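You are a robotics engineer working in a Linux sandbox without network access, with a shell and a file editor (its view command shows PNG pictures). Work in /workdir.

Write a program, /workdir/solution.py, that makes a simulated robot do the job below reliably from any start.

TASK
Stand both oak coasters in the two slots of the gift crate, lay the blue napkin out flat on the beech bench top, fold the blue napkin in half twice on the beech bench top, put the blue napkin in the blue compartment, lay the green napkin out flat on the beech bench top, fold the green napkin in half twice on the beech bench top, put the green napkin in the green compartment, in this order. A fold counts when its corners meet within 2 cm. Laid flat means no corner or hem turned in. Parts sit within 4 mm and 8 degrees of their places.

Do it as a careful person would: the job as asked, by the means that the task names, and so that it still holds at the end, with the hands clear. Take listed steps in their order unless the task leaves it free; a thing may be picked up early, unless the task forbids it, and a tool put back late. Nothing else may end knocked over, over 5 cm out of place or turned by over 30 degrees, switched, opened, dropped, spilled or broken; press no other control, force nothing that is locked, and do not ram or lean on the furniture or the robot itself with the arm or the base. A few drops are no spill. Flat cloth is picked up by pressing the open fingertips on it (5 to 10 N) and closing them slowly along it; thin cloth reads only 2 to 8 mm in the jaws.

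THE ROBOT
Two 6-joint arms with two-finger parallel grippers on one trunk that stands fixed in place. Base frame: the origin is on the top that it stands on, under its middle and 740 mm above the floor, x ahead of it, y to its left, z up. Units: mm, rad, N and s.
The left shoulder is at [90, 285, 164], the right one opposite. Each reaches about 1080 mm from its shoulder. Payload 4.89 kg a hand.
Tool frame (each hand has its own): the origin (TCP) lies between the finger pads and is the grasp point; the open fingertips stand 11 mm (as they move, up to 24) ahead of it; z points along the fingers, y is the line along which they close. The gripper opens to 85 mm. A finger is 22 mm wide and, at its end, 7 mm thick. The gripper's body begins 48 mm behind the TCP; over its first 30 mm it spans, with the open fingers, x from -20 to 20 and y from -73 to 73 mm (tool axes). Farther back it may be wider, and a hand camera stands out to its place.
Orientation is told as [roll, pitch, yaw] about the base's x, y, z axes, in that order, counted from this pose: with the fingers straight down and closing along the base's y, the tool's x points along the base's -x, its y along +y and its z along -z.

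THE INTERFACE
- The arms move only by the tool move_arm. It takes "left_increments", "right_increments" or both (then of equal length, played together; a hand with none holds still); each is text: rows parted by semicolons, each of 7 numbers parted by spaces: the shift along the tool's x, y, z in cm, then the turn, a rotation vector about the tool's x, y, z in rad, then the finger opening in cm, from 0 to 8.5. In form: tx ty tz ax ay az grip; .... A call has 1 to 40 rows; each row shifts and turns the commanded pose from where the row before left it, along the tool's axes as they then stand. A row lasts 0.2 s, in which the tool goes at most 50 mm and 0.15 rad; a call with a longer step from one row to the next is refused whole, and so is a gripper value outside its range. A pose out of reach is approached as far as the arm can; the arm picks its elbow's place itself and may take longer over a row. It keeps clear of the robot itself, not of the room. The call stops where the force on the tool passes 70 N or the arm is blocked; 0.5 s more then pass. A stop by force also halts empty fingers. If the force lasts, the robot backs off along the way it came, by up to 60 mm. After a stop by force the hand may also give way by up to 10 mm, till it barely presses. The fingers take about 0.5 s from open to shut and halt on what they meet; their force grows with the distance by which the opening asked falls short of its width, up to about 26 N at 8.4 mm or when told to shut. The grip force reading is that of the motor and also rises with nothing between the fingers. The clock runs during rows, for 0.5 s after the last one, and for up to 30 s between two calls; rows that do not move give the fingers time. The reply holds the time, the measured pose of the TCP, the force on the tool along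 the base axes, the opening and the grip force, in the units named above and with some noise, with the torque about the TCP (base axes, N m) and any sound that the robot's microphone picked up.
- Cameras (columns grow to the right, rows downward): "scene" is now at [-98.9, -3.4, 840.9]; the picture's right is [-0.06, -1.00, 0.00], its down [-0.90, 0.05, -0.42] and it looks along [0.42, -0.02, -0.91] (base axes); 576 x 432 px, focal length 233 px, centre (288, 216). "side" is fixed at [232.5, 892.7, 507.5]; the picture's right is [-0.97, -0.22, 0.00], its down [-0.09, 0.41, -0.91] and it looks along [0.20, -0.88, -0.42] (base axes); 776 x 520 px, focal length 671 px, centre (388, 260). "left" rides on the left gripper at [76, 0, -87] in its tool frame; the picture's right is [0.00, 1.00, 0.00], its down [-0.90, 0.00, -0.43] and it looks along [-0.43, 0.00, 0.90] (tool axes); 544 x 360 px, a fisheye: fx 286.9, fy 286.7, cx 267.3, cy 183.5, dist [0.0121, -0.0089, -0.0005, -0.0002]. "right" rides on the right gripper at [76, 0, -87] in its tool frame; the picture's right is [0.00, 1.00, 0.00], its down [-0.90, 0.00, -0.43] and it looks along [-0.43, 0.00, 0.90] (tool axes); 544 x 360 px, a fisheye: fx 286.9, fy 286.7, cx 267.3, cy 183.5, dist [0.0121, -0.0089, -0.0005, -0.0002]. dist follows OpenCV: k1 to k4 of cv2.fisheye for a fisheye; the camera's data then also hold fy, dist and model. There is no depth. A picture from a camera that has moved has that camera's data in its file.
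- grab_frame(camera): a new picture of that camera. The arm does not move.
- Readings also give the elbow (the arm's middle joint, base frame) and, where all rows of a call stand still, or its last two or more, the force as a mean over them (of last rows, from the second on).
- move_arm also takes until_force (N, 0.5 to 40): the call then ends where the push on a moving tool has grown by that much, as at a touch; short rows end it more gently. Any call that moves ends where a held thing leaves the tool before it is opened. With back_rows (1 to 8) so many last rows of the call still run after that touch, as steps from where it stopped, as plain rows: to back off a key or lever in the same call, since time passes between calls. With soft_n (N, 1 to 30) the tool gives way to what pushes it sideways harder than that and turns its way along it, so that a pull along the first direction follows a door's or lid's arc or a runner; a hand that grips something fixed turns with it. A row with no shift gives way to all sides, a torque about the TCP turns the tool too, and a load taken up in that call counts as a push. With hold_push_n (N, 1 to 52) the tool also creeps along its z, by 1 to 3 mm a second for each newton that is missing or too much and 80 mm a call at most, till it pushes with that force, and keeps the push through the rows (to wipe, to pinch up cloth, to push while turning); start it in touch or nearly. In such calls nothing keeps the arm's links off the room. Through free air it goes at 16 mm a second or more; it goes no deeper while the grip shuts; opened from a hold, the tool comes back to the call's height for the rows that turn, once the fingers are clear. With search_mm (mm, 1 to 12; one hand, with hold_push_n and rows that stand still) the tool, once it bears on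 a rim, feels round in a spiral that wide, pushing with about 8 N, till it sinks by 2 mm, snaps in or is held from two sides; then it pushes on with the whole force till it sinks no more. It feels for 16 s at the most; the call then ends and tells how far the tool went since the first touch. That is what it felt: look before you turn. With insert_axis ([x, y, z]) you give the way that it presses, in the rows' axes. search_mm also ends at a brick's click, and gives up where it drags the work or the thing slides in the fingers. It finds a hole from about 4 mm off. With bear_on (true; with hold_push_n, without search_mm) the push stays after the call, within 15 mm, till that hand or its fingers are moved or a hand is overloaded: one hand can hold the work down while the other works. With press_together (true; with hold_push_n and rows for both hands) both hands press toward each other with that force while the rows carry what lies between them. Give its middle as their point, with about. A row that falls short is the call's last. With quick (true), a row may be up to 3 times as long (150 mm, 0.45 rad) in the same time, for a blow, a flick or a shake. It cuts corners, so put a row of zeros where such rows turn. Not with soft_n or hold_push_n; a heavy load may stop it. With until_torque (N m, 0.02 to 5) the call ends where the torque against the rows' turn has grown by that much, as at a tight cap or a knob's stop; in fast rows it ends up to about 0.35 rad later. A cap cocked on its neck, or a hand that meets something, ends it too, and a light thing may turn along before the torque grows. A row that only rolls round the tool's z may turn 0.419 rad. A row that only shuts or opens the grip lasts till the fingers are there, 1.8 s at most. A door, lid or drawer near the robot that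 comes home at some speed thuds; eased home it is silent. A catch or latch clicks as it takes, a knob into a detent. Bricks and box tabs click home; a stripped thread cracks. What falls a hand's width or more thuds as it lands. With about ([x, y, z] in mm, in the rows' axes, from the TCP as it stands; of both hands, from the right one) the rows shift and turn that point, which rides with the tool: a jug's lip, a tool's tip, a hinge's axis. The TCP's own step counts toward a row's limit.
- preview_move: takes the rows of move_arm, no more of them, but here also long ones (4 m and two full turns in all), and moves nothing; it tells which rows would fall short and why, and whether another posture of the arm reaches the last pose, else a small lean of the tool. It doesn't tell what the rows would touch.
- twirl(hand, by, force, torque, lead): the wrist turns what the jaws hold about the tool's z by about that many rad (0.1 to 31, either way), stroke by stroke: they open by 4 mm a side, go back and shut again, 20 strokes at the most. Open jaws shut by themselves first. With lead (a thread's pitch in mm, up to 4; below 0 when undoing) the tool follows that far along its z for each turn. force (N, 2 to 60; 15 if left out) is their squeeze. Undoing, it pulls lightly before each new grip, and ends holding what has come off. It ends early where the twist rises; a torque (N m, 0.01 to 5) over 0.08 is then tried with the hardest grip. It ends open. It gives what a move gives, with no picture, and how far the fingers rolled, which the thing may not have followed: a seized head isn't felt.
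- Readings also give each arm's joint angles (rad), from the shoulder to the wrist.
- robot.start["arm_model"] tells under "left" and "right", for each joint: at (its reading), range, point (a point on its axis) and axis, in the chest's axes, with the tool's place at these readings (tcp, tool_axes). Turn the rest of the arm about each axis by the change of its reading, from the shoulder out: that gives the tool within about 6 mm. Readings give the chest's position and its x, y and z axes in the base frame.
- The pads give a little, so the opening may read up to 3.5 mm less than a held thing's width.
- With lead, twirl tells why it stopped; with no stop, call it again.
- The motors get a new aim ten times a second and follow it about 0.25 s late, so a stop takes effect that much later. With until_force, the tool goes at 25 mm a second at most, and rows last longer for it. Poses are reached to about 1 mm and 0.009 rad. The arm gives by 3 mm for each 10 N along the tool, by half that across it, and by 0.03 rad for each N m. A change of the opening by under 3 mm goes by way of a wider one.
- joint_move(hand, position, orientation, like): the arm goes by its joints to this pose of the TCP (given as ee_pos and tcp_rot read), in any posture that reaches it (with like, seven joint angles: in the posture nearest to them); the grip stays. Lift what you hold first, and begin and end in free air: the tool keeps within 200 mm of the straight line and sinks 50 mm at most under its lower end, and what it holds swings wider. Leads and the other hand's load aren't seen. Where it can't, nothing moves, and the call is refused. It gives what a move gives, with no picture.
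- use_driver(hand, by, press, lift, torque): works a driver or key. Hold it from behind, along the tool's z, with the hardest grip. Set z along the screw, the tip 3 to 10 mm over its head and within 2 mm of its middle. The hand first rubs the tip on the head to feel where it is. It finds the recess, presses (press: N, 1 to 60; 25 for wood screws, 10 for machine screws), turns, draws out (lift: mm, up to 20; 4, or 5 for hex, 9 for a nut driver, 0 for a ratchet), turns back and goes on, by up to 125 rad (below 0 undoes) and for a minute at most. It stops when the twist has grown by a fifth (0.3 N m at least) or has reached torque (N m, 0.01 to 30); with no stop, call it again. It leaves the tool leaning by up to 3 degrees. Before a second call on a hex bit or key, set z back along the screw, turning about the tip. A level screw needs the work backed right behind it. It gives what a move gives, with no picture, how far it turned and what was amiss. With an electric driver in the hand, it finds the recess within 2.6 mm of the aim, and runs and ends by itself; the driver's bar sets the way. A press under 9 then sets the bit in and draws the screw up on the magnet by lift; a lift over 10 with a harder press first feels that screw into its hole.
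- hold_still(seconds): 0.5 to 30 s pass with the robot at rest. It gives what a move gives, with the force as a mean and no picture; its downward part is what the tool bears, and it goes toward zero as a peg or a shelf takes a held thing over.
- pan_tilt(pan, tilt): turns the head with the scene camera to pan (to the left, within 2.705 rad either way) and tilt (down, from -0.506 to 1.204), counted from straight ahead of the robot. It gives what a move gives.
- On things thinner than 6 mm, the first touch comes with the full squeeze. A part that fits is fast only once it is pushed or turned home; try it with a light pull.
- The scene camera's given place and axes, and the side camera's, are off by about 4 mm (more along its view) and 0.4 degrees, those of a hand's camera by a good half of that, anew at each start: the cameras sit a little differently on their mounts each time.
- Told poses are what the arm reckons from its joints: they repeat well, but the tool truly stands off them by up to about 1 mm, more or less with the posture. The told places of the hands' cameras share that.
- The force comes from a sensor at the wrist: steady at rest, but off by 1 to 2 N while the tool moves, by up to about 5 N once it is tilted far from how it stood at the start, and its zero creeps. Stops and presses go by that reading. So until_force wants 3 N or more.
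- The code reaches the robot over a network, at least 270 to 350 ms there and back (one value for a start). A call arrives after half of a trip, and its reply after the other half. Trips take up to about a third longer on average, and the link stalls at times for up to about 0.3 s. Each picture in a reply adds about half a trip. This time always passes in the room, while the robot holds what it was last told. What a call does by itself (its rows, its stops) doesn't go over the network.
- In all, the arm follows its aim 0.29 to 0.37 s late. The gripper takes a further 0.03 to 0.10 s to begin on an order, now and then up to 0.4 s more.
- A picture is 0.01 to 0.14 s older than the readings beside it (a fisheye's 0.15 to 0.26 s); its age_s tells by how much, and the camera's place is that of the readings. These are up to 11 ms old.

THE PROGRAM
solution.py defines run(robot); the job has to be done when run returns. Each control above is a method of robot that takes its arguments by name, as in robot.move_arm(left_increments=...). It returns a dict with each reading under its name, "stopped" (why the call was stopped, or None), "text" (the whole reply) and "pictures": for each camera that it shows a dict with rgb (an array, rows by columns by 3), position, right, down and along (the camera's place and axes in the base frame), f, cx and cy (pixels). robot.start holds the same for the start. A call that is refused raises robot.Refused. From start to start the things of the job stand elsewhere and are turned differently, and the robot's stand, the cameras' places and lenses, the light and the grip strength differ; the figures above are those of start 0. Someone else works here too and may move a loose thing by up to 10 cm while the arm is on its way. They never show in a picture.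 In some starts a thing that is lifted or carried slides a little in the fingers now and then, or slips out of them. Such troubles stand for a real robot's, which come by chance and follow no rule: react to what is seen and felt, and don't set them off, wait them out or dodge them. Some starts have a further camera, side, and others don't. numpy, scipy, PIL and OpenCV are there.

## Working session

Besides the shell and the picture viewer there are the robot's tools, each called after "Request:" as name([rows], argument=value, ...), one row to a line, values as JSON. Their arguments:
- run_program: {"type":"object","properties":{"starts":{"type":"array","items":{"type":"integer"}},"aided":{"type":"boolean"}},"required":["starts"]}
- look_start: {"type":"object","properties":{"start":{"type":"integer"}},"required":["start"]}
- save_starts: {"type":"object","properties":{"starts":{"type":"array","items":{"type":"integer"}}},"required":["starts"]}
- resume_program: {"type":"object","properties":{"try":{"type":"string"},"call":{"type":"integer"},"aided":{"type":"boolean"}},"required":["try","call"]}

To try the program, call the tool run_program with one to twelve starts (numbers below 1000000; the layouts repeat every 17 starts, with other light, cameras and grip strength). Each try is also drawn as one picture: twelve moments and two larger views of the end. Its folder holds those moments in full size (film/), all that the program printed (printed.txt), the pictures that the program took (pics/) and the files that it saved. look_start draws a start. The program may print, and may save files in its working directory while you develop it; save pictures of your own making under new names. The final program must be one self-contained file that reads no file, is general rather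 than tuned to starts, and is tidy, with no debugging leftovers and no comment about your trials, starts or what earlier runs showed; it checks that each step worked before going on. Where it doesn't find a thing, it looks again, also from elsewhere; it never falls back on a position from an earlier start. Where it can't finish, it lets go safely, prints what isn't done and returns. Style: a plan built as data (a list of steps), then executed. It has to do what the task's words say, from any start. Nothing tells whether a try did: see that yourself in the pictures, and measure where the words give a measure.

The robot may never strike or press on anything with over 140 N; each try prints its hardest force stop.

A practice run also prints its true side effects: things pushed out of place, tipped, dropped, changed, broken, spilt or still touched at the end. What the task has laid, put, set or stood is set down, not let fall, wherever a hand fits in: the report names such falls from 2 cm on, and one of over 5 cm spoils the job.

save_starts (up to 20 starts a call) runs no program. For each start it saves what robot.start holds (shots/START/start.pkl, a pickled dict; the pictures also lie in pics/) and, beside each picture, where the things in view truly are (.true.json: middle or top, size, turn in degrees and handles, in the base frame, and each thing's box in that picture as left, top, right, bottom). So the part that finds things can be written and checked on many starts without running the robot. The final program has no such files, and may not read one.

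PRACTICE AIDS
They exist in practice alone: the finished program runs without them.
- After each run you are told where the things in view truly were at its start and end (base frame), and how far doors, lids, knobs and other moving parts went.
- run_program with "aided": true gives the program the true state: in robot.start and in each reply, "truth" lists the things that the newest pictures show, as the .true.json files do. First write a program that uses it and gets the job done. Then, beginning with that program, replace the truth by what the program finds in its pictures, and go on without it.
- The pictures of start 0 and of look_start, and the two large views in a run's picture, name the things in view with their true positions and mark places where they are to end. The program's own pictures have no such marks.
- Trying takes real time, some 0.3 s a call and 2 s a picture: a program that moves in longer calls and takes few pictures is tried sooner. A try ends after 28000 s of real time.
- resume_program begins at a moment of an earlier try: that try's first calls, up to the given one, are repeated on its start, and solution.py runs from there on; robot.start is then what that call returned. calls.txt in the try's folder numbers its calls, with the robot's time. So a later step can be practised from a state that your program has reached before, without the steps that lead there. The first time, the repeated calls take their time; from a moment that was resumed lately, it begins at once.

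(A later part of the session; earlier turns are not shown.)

View /workdir/view/scenesA.png

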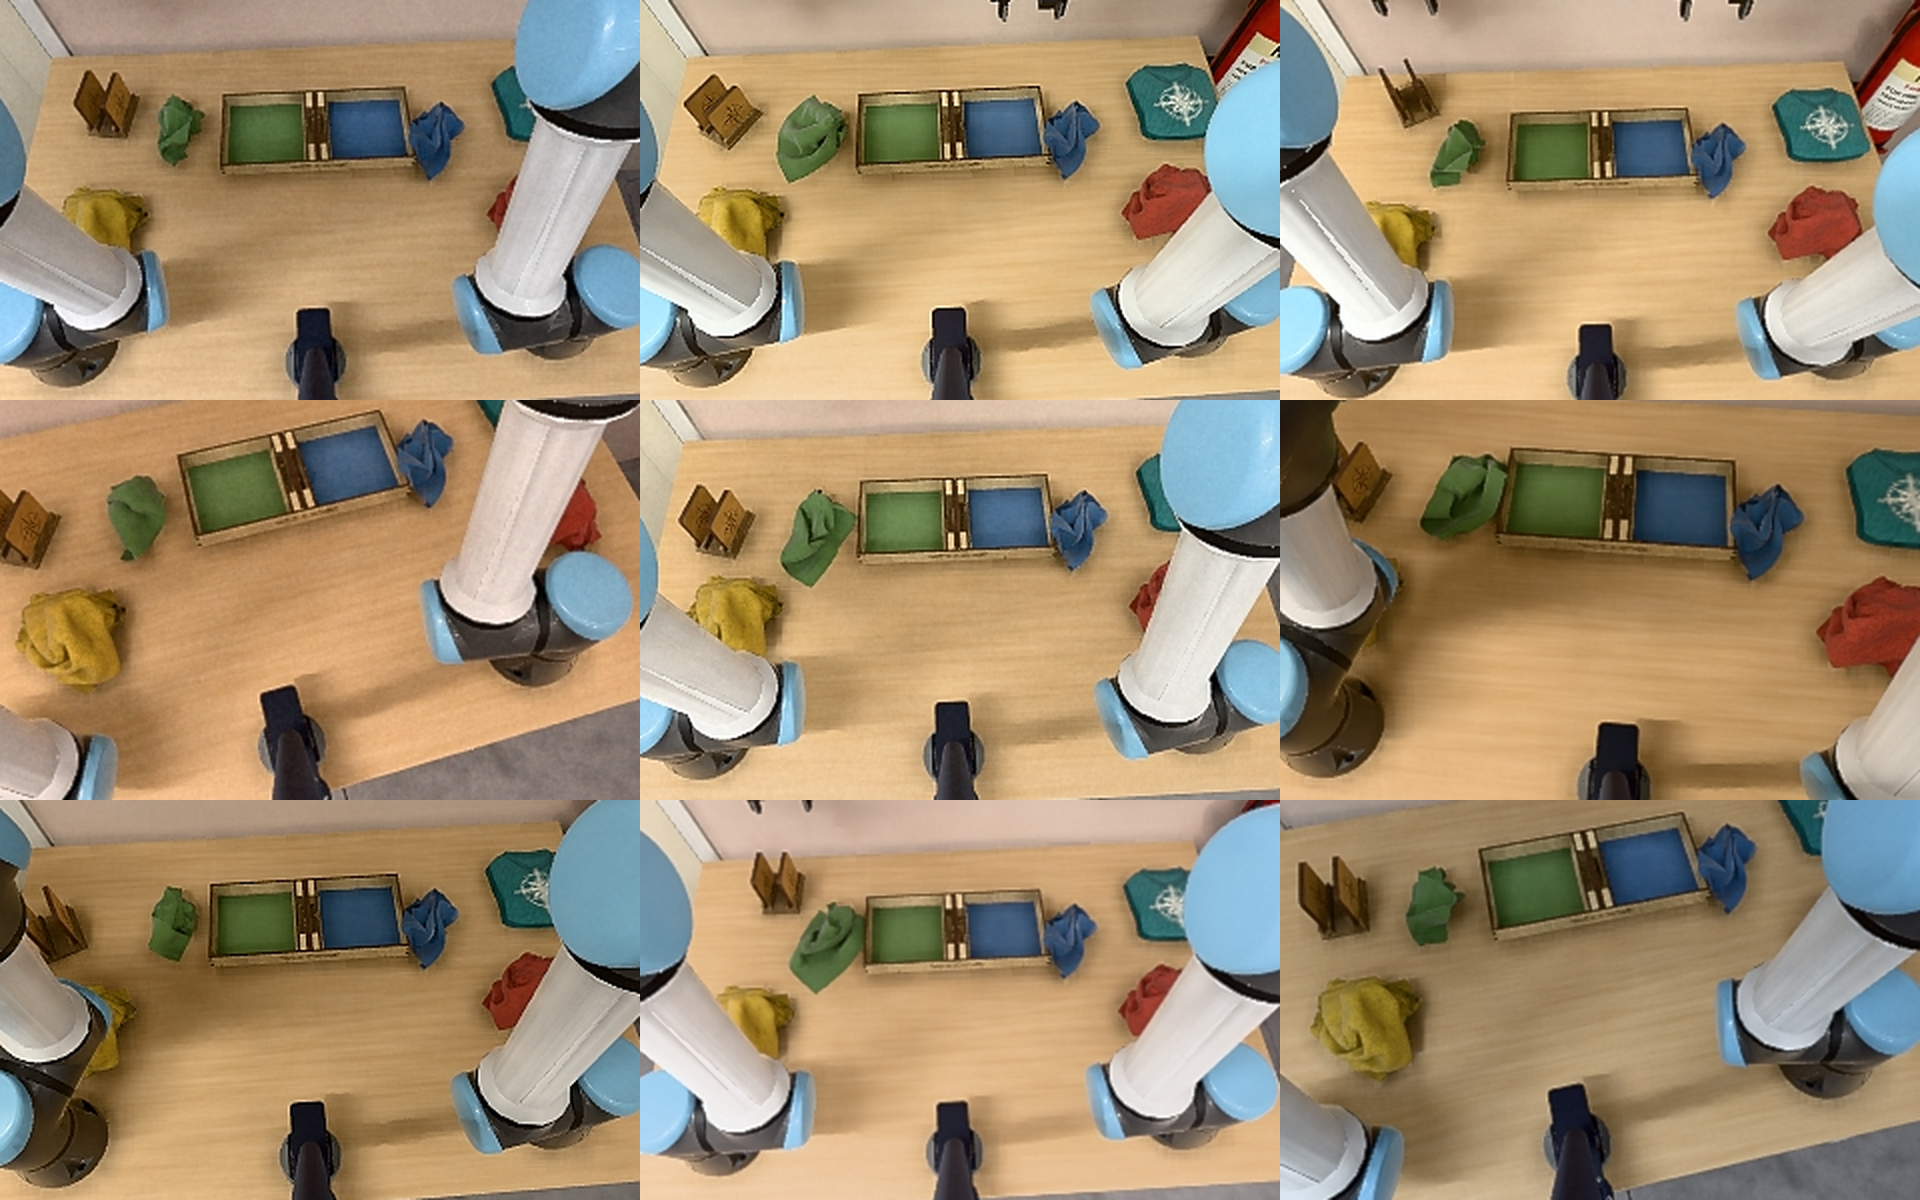

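View /workdir/view/scenesB.png

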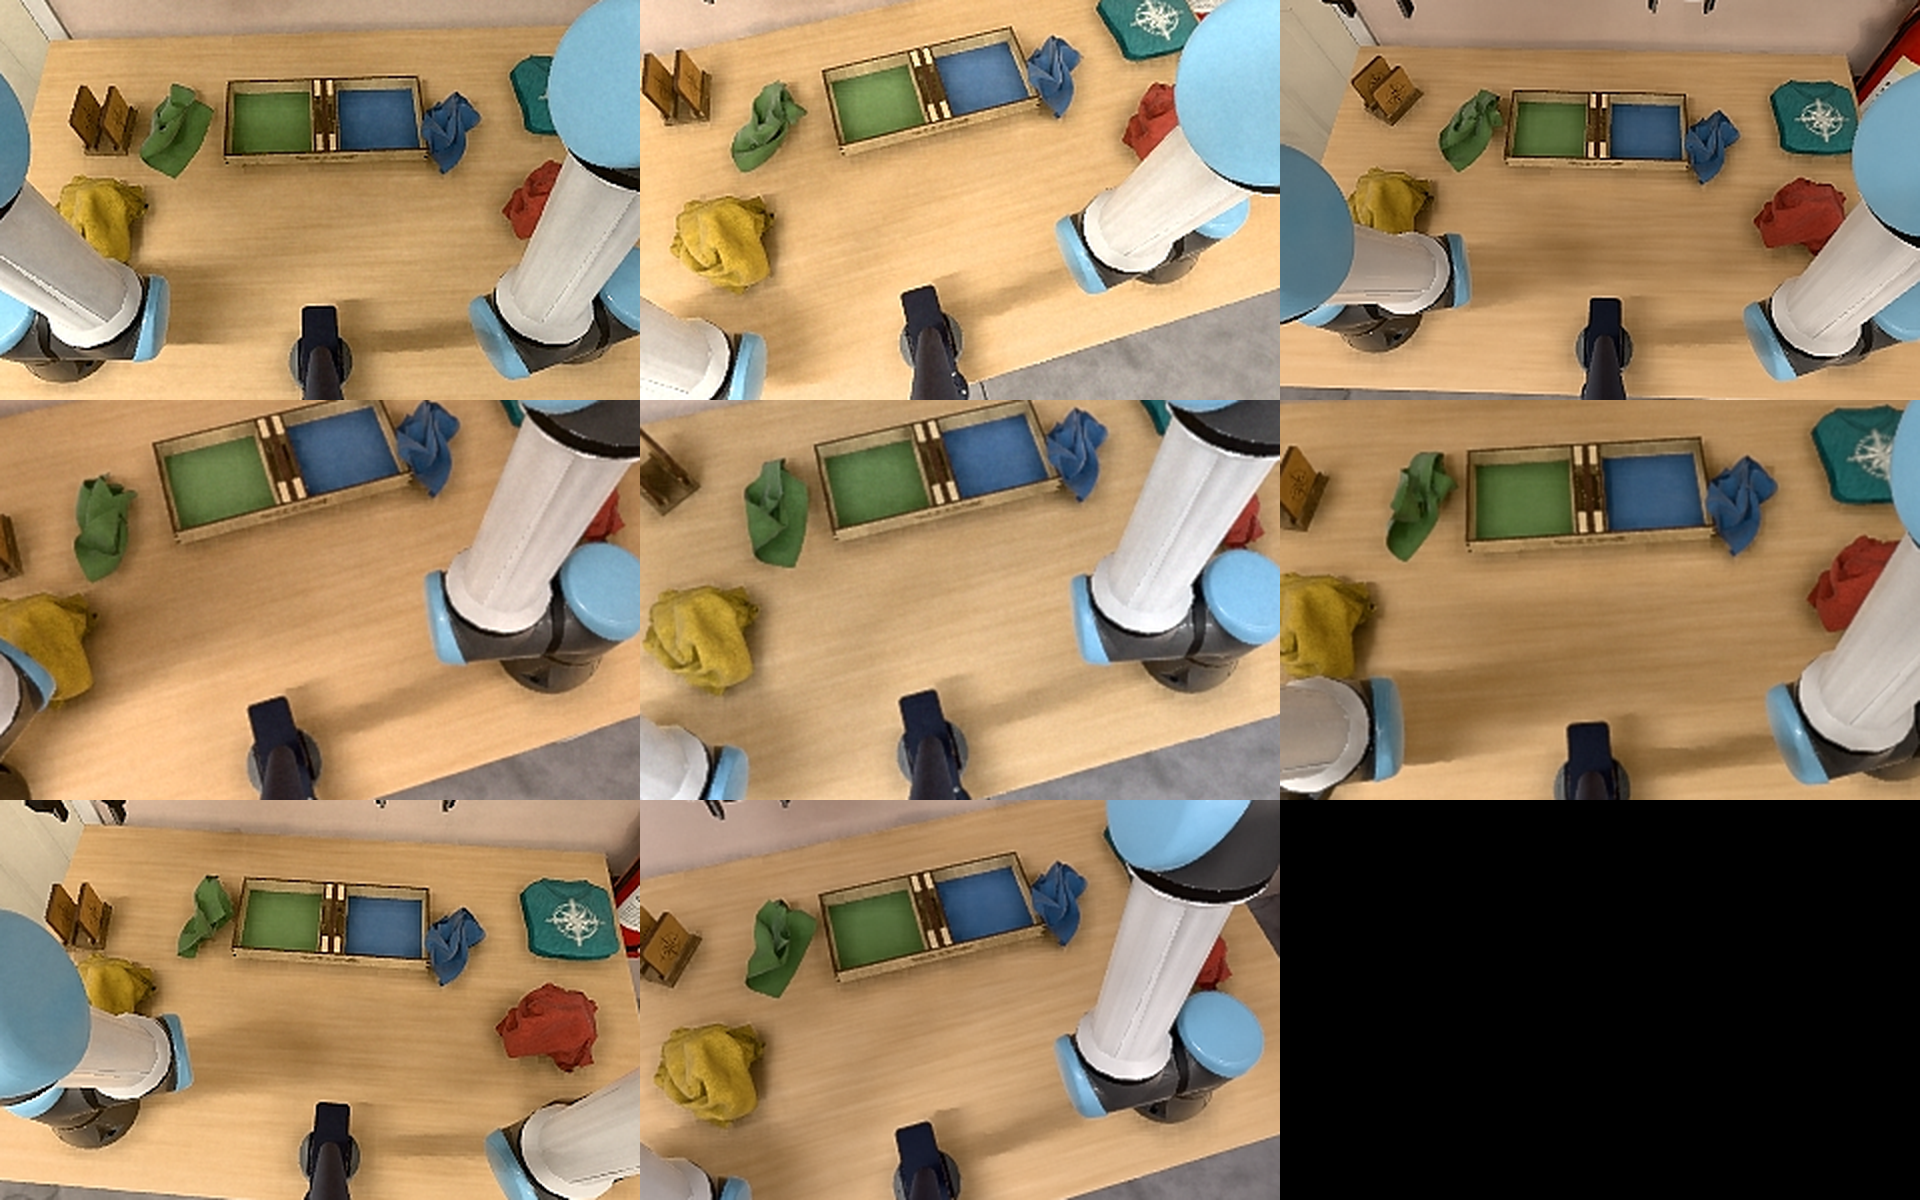

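```bash
cd /workdir; mkdir -p src
cat > solution.py <<'E'
import numpy as np, time, os, sys
from scipy.spatial.transform import Rotation as Rot
R0=np.diag([-1.,1,-1])
def rot(rpy): return Rot.from_euler('xyz',rpy).as_matrix()@R0
def rows(p0,Ra,p1,Rb,g,step=45,turn=0.14):
    rv=Rot.from_matrix(Ra.T@Rb).as_rotvec()
    n=int(max(1,np.ceil(np.linalg.norm(p1-p0)/step),np.ceil(np.linalg.norm(rv)/turn)))
    out=[];R=Ra
    for i in range(n):
        d=R.T@(p1-p0)/n/10
        out.append(' '.join('%.5f'%v for v in [*d,*(rv/n),g]))
        R=R@Rot.from_rotvec(rv/n).as_matrix()
    return ';'.join(out)
def run(robot):
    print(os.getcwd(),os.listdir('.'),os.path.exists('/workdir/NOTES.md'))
    print([a for a in dir(robot) if not a.startswith('__')])
    r=robot.start
    print([t for t in r['truth']][:2])
    def go(h,p,rpy,g=8.5,**k):
        nonlocal r
        t=time.time()
        r=robot.move_arm(**{h+'_increments':rows(np.array(r[h+'_ee_pos']),rot(r[h+'_tcp_rot']),np.array(p,float),rot(rpy),g)},**k)
        print('go',h,p,rpy,'real %.1f'%(time.time()-t),list(r['pictures']),r[h+'_ee_pos'],r[h+'_tcp_rot'],r['stopped'])
    def grab(c):
        t=time.time()
        q=robot.grab_frame(camera=c)
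        print('grab real %.1f'%(time.time()-t),list(q.keys()),q['text'])
    go('right',[475,-278,150],[0,0.3,0])
    print(r['text']); print(list(r.keys()))
    grab('right')
    go('left',[475,-25,130],[0,0.43,0])
    grab('left')
    go('left',[475,-25,70],[0,0.0,0])
    grab('left')
    go('left',[500,270,150],[0,0.3,0])
    grab('left')
    go('left',[544,416,200],[0,0.3,0])
    grab('left')
    r=robot.pan_tilt(pan=0,tilt=1.2)
    print(r['text'],list(r['pictures']))
    grab('scene')
    t=time.time()
    print(robot.preview_move(left_increments='30 0 0 0 0 0 8.5; 0 -40 0 0 0 0 8.5; 0 0 18 0 0 0 8.5')['text'],time.time()-t)
E
```

```text
(no output)
```

Request:
run_program(starts=[0], aided=true)

```text
start 0: the program ran to its end; ended at 17 s after 13 calls; force stops 0; side effects: none; picture: runs/002_start0/film.png
truly, at the start (base frame, mm): oak coaster middle [540.0, 388.0, 53.0], turned -8.0 degrees; oak coaster middle [548.0, 444.0, 53.0], turned -8.0 degrees; blue napkin middle [455.0, -278.0, 21.0], its own corners [[453.0, -302.0, 1.0], [529.0, -297.0, 2.0], [520.0, -264.0, 9.0], [360.0, -245.0, 1.0]], 23% lying open; beech bench top top [325.0, -25.0, 0.0], turned -90.0 degrees; blue compartment top [475.0, -133.0, 6.0], turned 0.0 degrees; green napkin middle [506.0, 271.0, 20.0], its own corners [[511.0, 256.0, 1.0], [576.0, 297.0, 19.0], [560.0, 266.0, 42.0], [428.0, 247.0, 6.0]], 19% lying open; green compartment top [475.0, 83.0, 6.0], turned 0.0 degrees; light switch rocker middle [735.0, 300.0, 403.0], turned to 7.0 degrees (shut -7.0, open 7.0); coaster holder middle [544.0, 416.0, 12.0], turned -8.0 degrees; plywood gift crate middle [475.0, -25.0, 18.0], turned 0.0 degrees; door lever middle [772.0, 712.0, 281.0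], turned to -0.0 degrees (shut 0.0, open 40.0); folded teal t-shirt middle [522.0, -516.0, 30.0], turned -89.0 degrees; yellow t-shirt middle [270.0, 400.0, 33.0], its own corners (two of the hem, then the upper outer ends) [[306.0, 487.0, 2.0], [178.0, 386.0, 2.0], [253.0, 363.0, 1.0], [357.0, 439.0, 1.0]], the middle of its top edge [317.0, 330.0, 10.0], 21% lying open; folded teal t-shirt middle [525.0, -514.0, 10.0], turned -91.0 degrees
truly, at the end (base frame, mm): oak coaster middle [540.0, 388.0, 53.0], turned -8.0 degrees; oak coaster middle [548.0, 444.0, 53.0], turned -8.0 degrees; blue napkin middle [455.0, -278.0, 21.0], its own corners [[453.0, -302.0, 1.0], [529.0, -297.0, 2.0], [520.0, -264.0, 9.0], [360.0, -245.0, 1.0]], 23% lying open; beech bench top top [325.0, -25.0, 0.0], turned -90.0 degrees; blue compartment top [475.0, -133.0, 6.0], turned 0.0 degrees; green napkin middle [506.0, 271.0, 20.0], its own corners [[511.0, 256.0, 1.0], [576.0, 297.0, 19.0], [560.0, 266.0, 42.0], [428.0, 247.0, 6.0]], 19% lying open; green compartment top [475.0, 83.0, 6.0], turned 0.0 degrees; coaster holder middle [544.0, 416.0, 12.0], turned -8.0 degrees; folded teal t-shirt middle [522.0, -516.0, 30.0], turned -89.0 degrees; folded teal t-shirt middle [525.0, -514.0, 10.0], turned -91.0 degrees; plywood gift crate middle [475.0, -25.0, 18.0], turned 0.0 degrees; red t-shirt middle [270.0, -451.0, 34.0], its own corners (two of the hem, then the upper outer ends) [[357.0, -486.0, 2.0], [258.0, -359.0, 2.0], [233.0, -434.0, 1.0], [309.0, -537.0, 1.0]], the middle of its top edge [200.0, -497.0, 10.0], 21% lying open; light switch rocker middle [735.0, 300.0, 403.0], turned to 7.0 degrees (shut -7.0, open 7.0); yellow t-shirt middle [270.0, 400.0, 33.0], its own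 corners (two of the hem, then the upper outer ends) [[306.0, 487.0, 2.0], [178.0, 386.0, 2.0], [253.0, 363.0, 1.0], [357.0, 439.0, 1.0]], the middle of its top edge [317.0, 330.0, 10.0], 21% lying open
truly, parts that move: light switch rocker turns from -7 (shut) to 7 (open) degrees: 7 at the start, 7 to 7 on the way, 7 at the end; door lever turns from 0 (shut) to 40 (open) degrees: -0 at the start, -0 to -0 on the way, -0 at the end
8, -278.3, 149.9]
right_tcp_rot: [-0.002, 0.3, -0.002]
right_wrist_force: [0.7, -0.3, -0.2]
right_ft_torque: [0.06, 0.13, -0.04]
right_opening: 85.2
right_gripper_force: 0.0
right_joint angles: [0.017, 0.101, 0.0, 1.936, 1.737, 1.567, 0.017]
right_elbow: [103.0, -412.1, 586.9]
right joints allow a turn about the tool's z of: [2.967, -2.967]
chest position: [0.1, -0.1, 164.0]
chest axes: [[1.0, -0.0001, 0.0], [0.0001, 1.0, 0.0], [0.0, 0.0, 1.0]]
head pan, tilt: [-0.056, 1.134]
['stopped', 'text', 't', 'left_ee_pos', 'left_tcp_rot', 'left_wrist_force', 'left_ft_torque', 'left_opening', 'left_gripper_force', 'left_joint angles', 'left_elbow', 'right_ee_pos', 'right_tcp_rot', 'right_wrist_force', 'right_ft_torque', 'right_opening', 'right_gripper_force', 'right_joint angles', 'right_elbow', "right joints allow a turn about the tool's z of", 'chest position', 'chest axes', 'head pan, tilt', 'truth', 'pictures']
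grab real 2.3 ['stopped', 'text', 'taken', 'truth', 'pictures'] taken
go left [475, -25, 130] [0, 0.43, 0] real 3.7 [] [473.3, -25.2, 129.5] [0.005, 0.431, -0.002] None
grab real 2.5 ['stopped', 'text', 'taken', 'truth', 'pictures'] taken
go left [475, -25, 70] [0, 0.0, 0] real 2.0 [] [476.3, -24.8, 71.0] [-0.005, -0.002, 0.0] None
grab real 1.9 ['stopped', 'text', 'taken', 'truth', 'pictures'] taken
go left [500, 270, 150] [0, 0.3, 0] real 2.8 [] [497.8, 270.3, 149.8] [-0.005, 0.297, 0.003] None
grab real 2.5 ['stopped', 'text', 'taken', 'truth', 'pictures'] taken
go left [544, 416, 200] [0, 0.3, 0] real 2.3 [] [545.5, 415.7, 200.1] [0.002, 0.302, -0.002] None
grab real 2.0 ['stopped', 'text', 'taken', 'truth', 'pictures'] taken
t: 15.8
left_ee_pos: [545.6, 415.4, 199.8]
left_tcp_rot: [0.003, 0.302, -0.004]
left_wrist_force: [0.4, 0.9, -1.1]
left_ft_torque: [-0.1, 0.08, 0.05]
left_opening: 85.2
left_gripper_force: 0.0
left_joint angles: [-0.232, 0.173, 0.0, 1.716, 1.597, 1.644, -0.225]
left_elbow: [133.0, 430.0, 582.8]
right_ee_pos: [474.9, -278.3, 149.9]
right_tcp_rot: [-0.004, 0.302, -0.001]
right_wrist_force: [0.5, -0.5, -0.4]
right_ft_torque: [0.06, 0.11, -0.04]
right_opening: 85.2
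right_gripper_force: 0.1
right_joint angles: [0.017, 0.103, 0.0, 1.934, 1.735, 1.569, 0.019]
right_elbow: [103.0, -412.1, 586.9]
chest position: [0.1, -0.1, 164.0]
chest axes: [[1.0, 0.0, 0.0], [0.0, 1.0, 0.0], [0.0, 0.0, 1.0]]
head pan, tilt: [-0.002, 1.199] []
grab real 1.3 ['stopped', 'text', 'taken', 'truth', 'pictures'] taken
every row is in reach 0.7238755226135254
```

```bash
cd /workdir; ls -R runs | head -70; head -30 runs/002_start0/printed.txt | cut -c1-400; cat runs/002_start0/calls.txt | cut -c1-200; python3 - <<'E'
from PIL import Image
import glob
fs=sorted(glob.glob('/workdir/runs/002_start0/pics/*.png'))
print(fs)
E
```

```text
runs:
002_start0

runs/002_start0:
calls.txt
film
film.png
pics
printed.txt
solution.py

runs/002_start0/film:
00_0s.png
01_0s.png
02_6s.png
03_6s.png
04_6s.png
05_11s.png
06_11s.png
07_16s.png
08_16s.png
09_16s.png
10_17s.png
11_17s.png

runs/002_start0/pics:
000_left.json
000_left.png
000_right.json
000_right.png
000_scene.json
000_scene.png
000_side.json
000_side.png
002_right.json
002_right.png
005_left.json
005_left.png
007_left.json
007_left.png
010_left.json
010_left.png
012_left.json
012_left.png
014_scene.json
014_scene.png
/workdir/runs/002_start0 ['.link', 'solution.py', 'printed.txt', 'pics'] True
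['Refused', '_answer', '_n', 'start']
[{'name': 'oak coaster', 'centre': [540.0, 388.0, 53.0], 'size': [90.0, 10.0, 90.0], 'yaw': -8.0, 'tilt': 0, 'foot_top_z': [8.0, 98.0]}, {'name': 'oak coaster', 'centre': [548.0, 444.0, 53.0], 'size': [90.0, 10.0, 90.0], 'yaw': -8.0, 'tilt': 0, 'foot_top_z': [8.0, 98.0]}]
go right [475, -278, 150] [0, 0.3, 0] real 2.8 [] [474.8, -278.3, 149.9] [-0.002, 0.3, -0.002] None
t: 2.0
left_ee_pos: [559.5, 394.0, 317.5]
left_tcp_rot: [0.0, 0.0, 0.002]
left_wrist_force: [-0.4, 0.4, -1.3]
left_ft_torque: [-0.06, -0.06, 0.0]
left_opening: 85.2
left_gripper_force: 0.0
left_joint angles: [-0.22, -0.021, 0.0, 1.667, 1.646, 1.571, -0.218]
left_elbow: [52.9, 411.1, 588.8]
right_ee_pos: [474.8, -278.3, 149.9]
right_tcp_rot: [-0.002, 0.3, -0.002]
right_wrist_force: [0.7, -0.3, -0.2]
right_ft_torque: [0.06, 0.13, -0.04]
right_opening: 85.2
right_gripper_force: 0.0
right_joint angles: [0.017, 0.101, 0.0, 1.936, 1.737, 1.567, 0.017]
right_elbow: [103.0, -412.1, 586.9]
right joints allow a turn about the tool's z of: [2.967, -2.967]
chest position: [0.1, -0.1, 164.0]
chest axes: [[1.0, -0.0001, 0.0], [0.0001, 1.0, 0.0], [0.0, 0.0, 1.0]]
head pan, tilt: [-0.056, 1.134]
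['stopped', 'text', 't', 'left_ee_pos', 'left_tcp_rot', 'left_wrist_force', 'left_ft_torque', 'left_opening', 'left_gripper_force', 'left_joint angles', 'left_elbow', 'right_ee_pos', 'right_tcp_rot', 'right_wrist_force', 'right_ft_torque', 'right_opening', 'right_gripper_force', 'right_joint angles', 'right_elbow', "right joints allow a turn about the tool's z of", 'chest position', 'chest axes', 
grab real 2.3 ['stopped', 'text', 'taken', 'truth', 'pictures'] taken
go left [475, -25, 130] [0, 0.43, 0] real 3.7 [] [473.3, -25.2, 129.5] [0.005, 0.431, -0.002] None
grab real 2.5 ['stopped', 'text', 'taken', 'truth', 'pictures'] taken
go left [475, -25, 70] [0, 0.0, 0] real 2.0 [] [476.3, -24.8, 71.0] [-0.005, -0.002, 0.0] None
1 2.0 s move_arm
2 2.4 s grab_frame
3 5.9 s move_arm
4 6.2 s grab_frame
5 8.2 s move_arm
6 8.6 s grab_frame
7 11.2 s move_arm
8 11.6 s grab_frame
9 13.8 s move_arm
10 14.1 s grab_frame
11 15.8 s pan_tilt
12 16.2 s grab_frame
13 16.7 s preview_move
['/workdir/runs/002_start0/pics/000_left.png', '/workdir/runs/002_start0/pics/000_right.png', '/workdir/runs/002_start0/pics/000_scene.png', '/workdir/runs/002_start0/pics/000_side.png', '/workdir/runs/002_start0/pics/002_right.png', '/workdir/runs/002_start0/pics/005_left.png', '/workdir/runs/002_start0/pics/007_left.png', '/workdir/runs/002_start0/pics/010_left.png', '/workdir/runs/002_start0/pics/012_left.png', '/workdir/runs/002_start0/pics/014_scene.png']
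```

```bash
cd /workdir; cat > tools/mont.py <<'E'
import sys
from PIL import Image, ImageDraw
import os
# mont.py out cols scale files...
out,cols,sc=sys.argv[1],int(sys.argv[2]),float(sys.argv[3])
ims=[Image.open(f).convert('RGB') for f in sys.argv[4:]]
ims=[i.resize((int(i.width*sc),int(i.height*sc)),Image.LANCZOS) for i in ims]
w=max(i.width for i in ims);h=max(i.height for i in ims)
W=Image.new('RGB',(w*cols,h*((len(ims)+cols-1)//cols)))
for k,(i,f) in enumerate(zip(ims,sys.argv[4:])):
    ImageDraw.Draw(i).text((3,3),os.path.basename(f)[:-4],fill=(255,0,255))
    W.paste(i,((k%cols)*w,(k//cols)*h))
W.save(out)
E
cd runs/002_start0/pics; python3 /workdir/tools/mont.py /workdir/view/a.png 2 1.7 002_right.png 005_left.png 007_left.png 010_left.png 012_left.png
```

```text
(no output)
```

View /workdir/view/a.png

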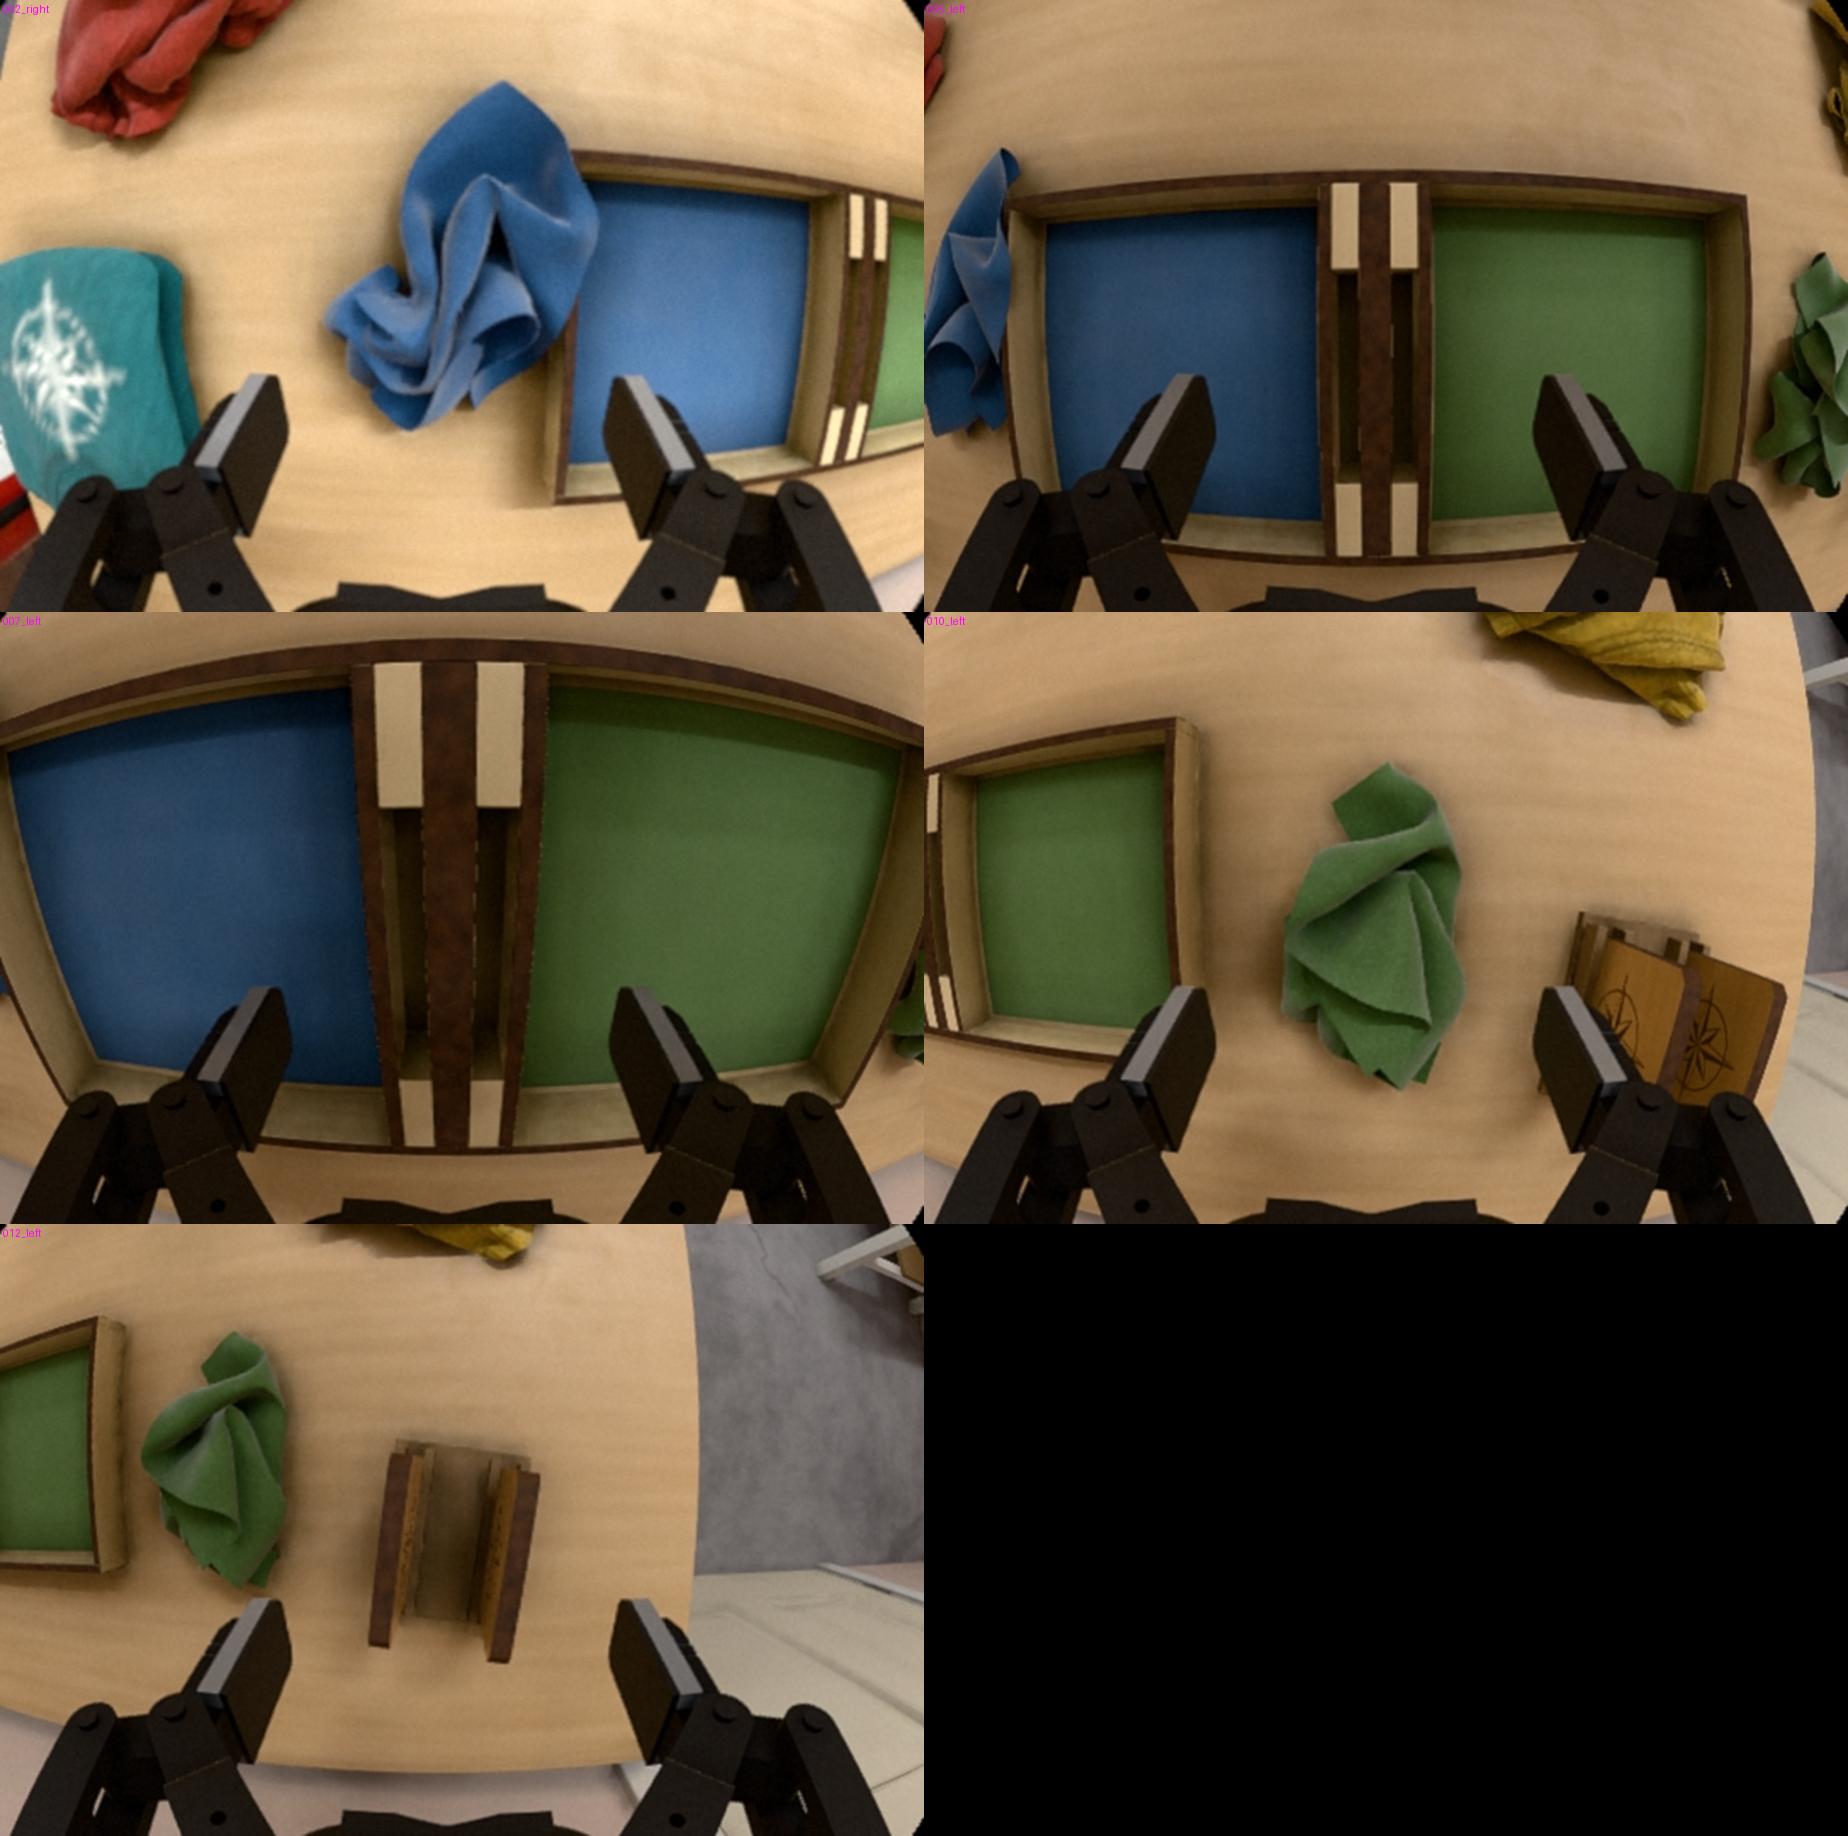

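```bash
cd /workdir; cat > src/geo.py <<'E'
import numpy as np, cv2, json
from PIL import Image
from scipy.spatial.transform import Rotation

class View:
    """A picture with its camera's place and lens."""

    def __init__(self, picture):
        self.rgb = np.ascontiguousarray(picture["rgb"])
        self.pos = np.array(picture["position"], float)
        axes = np.array([picture["right"], picture["down"], picture["along"]], float)
        u, _, vt = np.linalg.svd(axes)
        self.axes = u @ vt
        self.f = np.array([picture["f"], picture.get("fy", picture["f"])], float)
        self.c = np.array([picture["cx"], picture["cy"]], float)
        self.dist = np.array(picture["dist"], float) if picture.get("model") == "fisheye" else None

    def bend(self, theta):
        t2, k = theta * theta, self.dist
        return theta * (1 + t2 * (k[0] + t2 * (k[1] + t2 * (k[2] + t2 * k[3]))))

    def project(self, points):
        q = (np.asarray(points, float) - self.pos) @ self.axes.T
        if self.dist is None:
            xy = q[..., :2] / np.maximum(q[..., 2:], 1e-3)
        else:
            r = np.maximum(np.linalg.norm(q[..., :2], axis=-1, keepdims=True), 1e-9)
            xy = q[..., :2] / r * self.bend(np.minimum(np.arctan2(r, q[..., 2:]), 1.5))
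        return xy * self.f + self.c

    def rays(self, pixels):
        xy = (np.asarray(pixels, float) - self.c) / self.f
        if self.dist is None:
            d = np.concatenate([xy, np.ones_like(xy[..., :1])], -1)
        else:
            r = np.maximum(np.linalg.norm(xy, axis=-1, keepdims=True), 1e-9)
            theta = r.copy()
            for _ in range(6):
                theta += r - self.bend(theta)
            d = np.concatenate([xy / r * np.sin(theta), np.cos(theta)], -1)
        d = d @ self.axes
        return d / np.linalg.norm(d, axis=-1, keepdims=True)

    def on_level(self, pixels, z):
        d = self.rays(pixels)
        return self.pos + d * ((z - self.pos[2]) / np.minimum(d[..., 2:], -1e-3))

def load(path):
    path=path[:-4] if path.endswith('.png') else path
    d=json.load(open(path+'.json')); d['rgb']=np.array(Image.open(path+'.png').convert('RGB'))
    return View(d)

def ortho(v,x0,x1,y0,y1,z,res=1.0,img=None):
    xs=np.arange(x1,x0,-res); ys=np.arange(y1,y0,-res)
    X,Y=np.meshgrid(xs,ys,indexing='ij')
    p=v.project(np.stack([X,Y,np.full_like(X,z)],-1)).astype(np.float32)
    return cv2.remap(v.rgb if img is None else img,p[...,0],p[...,1],cv2.INTER_LINEAR)
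E
cat > /tmp/a.py <<'E'
import sys; sys.path.insert(0,'/workdir/src')
from geo import *
ims=[]
for n in ('005_left','007_left'):
    v=load('/workdir/runs/002_start0/pics/'+n)
    o=ortho(v,375,575,-75,25,36,0.25)
    g=o.astype(float).mean(-1)
    for x in (410,540,475):
        row=g[int((575-x)*4)-8:int((575-x)*4)+8].mean(0); d=np.gradient(row)
        pk=[i for i in range(2,len(d)-2) if abs(d[i])>1.2 and abs(d[i])==abs(d[i-4:i+5]).max(initial=0)]
        print(n,x,[round(25-i/4+25,2) for i in pk])
    for y in (-37,-13):
        col=g[:,int((25-y)*4)-8:int((25-y)*4)+8].mean(1); d=np.gradient(col)
        pk=[i for i in range(4,len(d)-2) if abs(d[i])>2 and abs(d[i])==abs(d[i-4:i+5]).max(initial=0)]
        print(n,y,[round(575-i/4-475,2) for i in pk])
    ims.append(o)
Image.fromarray(np.clip(np.hstack(ims)*1.5,0,255).astype(np.uint8)).save('/workdir/view/a.png')
E
python3 /tmp/a.py
```

```text
005_left 410 [24.75, 17.5, 6.5, -7.25, -18.75, -24.5]
005_left 540 [23.5, 18.0, 6.75, -6.5, -18.0, -24.25]
005_left 475 [25.25, 23.75, 15.75, 7.0, -6.5, -16.0, -19.0, -24.0, -25.5]
005_left -37 [89.25, 82.5, 45.75, -48.75, -85.75, -92.0]
005_left -13 [88.25, 82.5, 45.0, -48.75, -85.75, -91.75]
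007_left 410 [24.0, 18.25, 6.75, -6.5, -15.5, -18.0, -23.75]
007_left 540 [34.25, 28.25, 24.0, 18.0, 7.25, -6.5, -18.0, -23.75, -25.5, -28.25]
007_left 475 [23.5, 18.5, 15.0, 9.5, 7.5, 6.0, -7.5, -14.5, -18.0]
007_left -37 [86.75, 79.75, 43.75, -49.0, -85.75, -91.5, -98.5]
007_left -13 [86.75, 80.75, 43.75, -49.0, -85.5, -91.5, -98.5]
```

View /workdir/view/a.png

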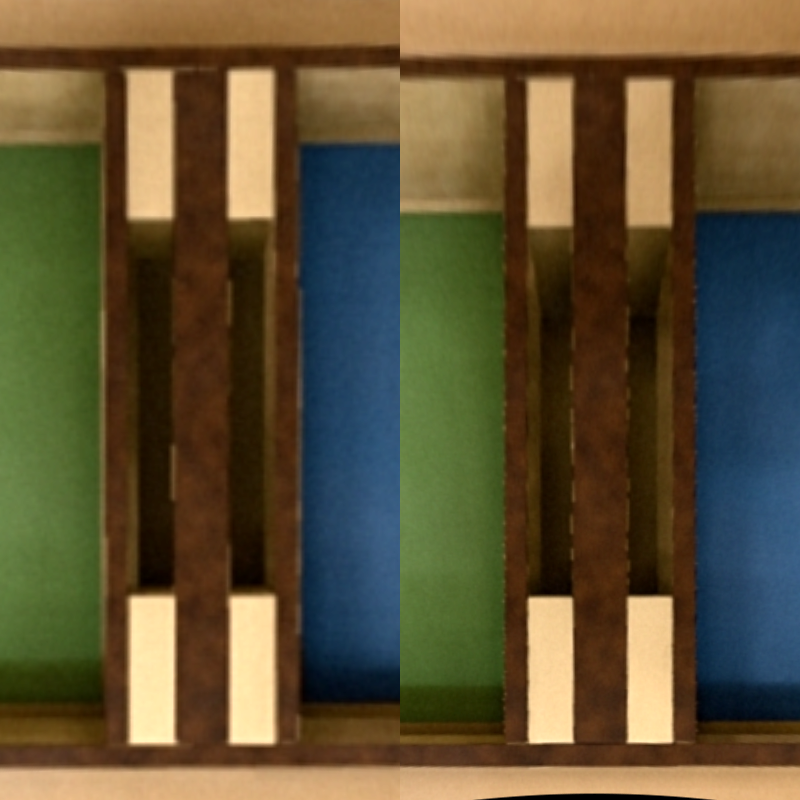

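```bash
cd /workdir
cat > src/motion.py <<'E'
import numpy as np
from scipy.spatial.transform import Rotation

HANDS = ("left", "right")
FINGERS_DOWN = np.diag([-1.0, 1.0, -1.0])
UP = np.array([0.0, 0.0, 1.0])


def turned(yaw=0.0, pitch=0.0, roll=0.0):
    """Tool axes for an orientation as the robot tells it."""
    return Rotation.from_euler("xyz", [roll, pitch, yaw]).as_matrix() @ FINGERS_DOWN


def turn_between(a, b):
    return Rotation.from_matrix(a.T @ b).as_rotvec()


class Pose:
    """A tool pose in the base frame with a finger opening in mm."""

    def __init__(self, pos, axes, grip):
        self.pos, self.axes, self.grip = np.array(pos, float), axes, float(grip)

    def but(self, pos=None, axes=None, grip=None, by=None, z=None):
        new = Pose(self.pos if pos is None else pos, self.axes if axes is None else axes,
                   self.grip if grip is None else grip)
        if by is not None:
            new.pos += by
        if z is not None:
            new.pos[2] = z
        return new

    def toward(self, other, part):
        turn = Rotation.from_rotvec(turn_between(self.axes, other.axes) * part).as_matrix()
        return Pose(self.pos + (other.pos - self.pos) * part, self.axes @ turn,
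                    self.grip + (other.grip - self.grip) * part)


class Arms:
    """Both arms, moved by absolute poses."""

    def __init__(self, robot):
        self.robot = robot
        self.reply = robot.start
        self.aim = {hand: self.measured(hand) for hand in HANDS}

    def measured(self, hand):
        roll, pitch, yaw = self.reply[hand + "_tcp_rot"]
        return Pose(self.reply[hand + "_ee_pos"], turned(yaw, pitch, roll), min(self.opening(hand), 85.0))

    def opening(self, hand):
        return self.reply[hand + "_opening"]

    def force(self, hand):
        return np.array(self.reply[hand + "_wrist_force"], float)

    @staticmethod
    def rows_text(start, poses):
        rows = []
        for pose in poses:
            shift = start.axes.T @ (pose.pos - start.pos) / 10
            values = [*shift, *turn_between(start.axes, pose.axes), np.clip(pose.grip / 10, 0, 8.5)]
            rows.append(" ".join(f"{v:.5f}" for v in values))
            start = pose
        return ";".join(rows)

    def play(self, tracks, **options):
        """Sends one pose a row for each hand named; gives the reason of a stop, if any."""
        count = len(next(iter(tracks.values())))
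        for first in range(0, count, 40):
            part = {hand: track[first:first + 40] for hand, track in tracks.items()}
            texts = {hand + "_increments": self.rows_text(self.aim[hand], part[hand]) for hand in part}
            self.reply = self.robot.move_arm(**texts, **options)
            for hand in part:
                self.aim[hand], now = part[hand][-1], self.measured(hand)
                astray = (np.linalg.norm(now.pos - self.aim[hand].pos) > 8
                          or np.linalg.norm(turn_between(now.axes, self.aim[hand].axes)) > 0.05)
                if self.reply["stopped"] or astray or "hold_push_n" in options:
                    self.aim[hand] = now.but(grip=self.aim[hand].grip)
            if self.reply["stopped"]:
                return self.reply["stopped"]
        return None

    def move(self, *legs, step=45.0, turn=0.14, grip_step=85.0, **options):
        """Goes through legs, each a dict of hand: pose, in rows of at most step mm."""
        hands = [hand for hand in HANDS if any(hand in leg for leg in legs)]
        tracks = {hand: [] for hand in hands}
        last = dict(self.aim)
        for leg in legs:
            goal = {hand: leg.get(hand, last[hand]) for hand in hands}
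            count = max(int(np.ceil(max(np.linalg.norm(goal[h].pos - last[h].pos) / step,
                                        np.linalg.norm(turn_between(last[h].axes, goal[h].axes)) / turn,
                                        abs(goal[h].grip - last[h].grip) / grip_step, 1e-6))) for h in hands)
            for hand in hands:
                tracks[hand] += [last[hand].toward(goal[hand], (i + 1) / count) for i in range(count)]
            last.update(goal)
        return self.play(tracks, **options)

    def go(self, hand, *poses, **options):
        return self.move(*[{hand: pose} for pose in poses], **options)

    def rest(self, seconds):
        self.reply = self.robot.hold_still(seconds=seconds)
E
cat > src/dev.py <<'E'
import sys,time,json,pickle
import numpy as np
from geo import *
from motion import *
np.set_printoptions(precision=1,suppress=True,linewidth=200)
def thing(reply,name):
    return [t for t in reply.get('truth',[]) if t['name']==name]
def nap(reply,name):
    t=thing(reply,name+' napkin')
    return t[0] if t else None
def show(A,tag,name='blue'):
    r=A.reply; t=nap(r,name)
    print(tag,'t',r['t'],'L',r['left_ee_pos'],r['left_opening'],r['left_wrist_force'],'R',r['right_ee_pos'],r['right_opening'],r['right_wrist_force'],r['stopped'])
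    if t: print('     ',t['own_corners'],t['lies_open'],t['top_z'])
def grab(A,cam):
    q=A.robot.grab_frame(camera=cam)
    A.last_grab=q
    return View(q['pictures'][cam])
E
cat > solution.py <<'E'
import sys; sys.path.insert(0,'/workdir/src')
from dev import *
def run(robot):
    A=Arms(robot)
    t0=time.time()
    A.move({'right':Pose([470,-285,150],turned(),60),'left':Pose([300,300,300],turned(),85)})
    show(A,'above')
    A.go('right',A.aim['right'].but(z=50))
    A.go('right',A.aim['right'].but(z=28),step=5,until_force=5)
    show(A,'down')
    A.go('right',A.aim['right'].but(grip=0),grip_step=10)
    show(A,'closed'); print(A.reply['text'])
    grab(A,'right')
    A.go('right',A.aim['right'].but(z=400),Pose([250,-50,450],turned(),0))
    show(A,'up'); print(time.time()-t0)
    A.rest(1.5)
    show(A,'rest')
    grab(A,'side');grab(A,'scene');grab(A,'right')
    show(A,'rest')
    print(nap(A.last_grab,'blue'))
    print(time.time()-t0)
E
```

```text
(no output)
```

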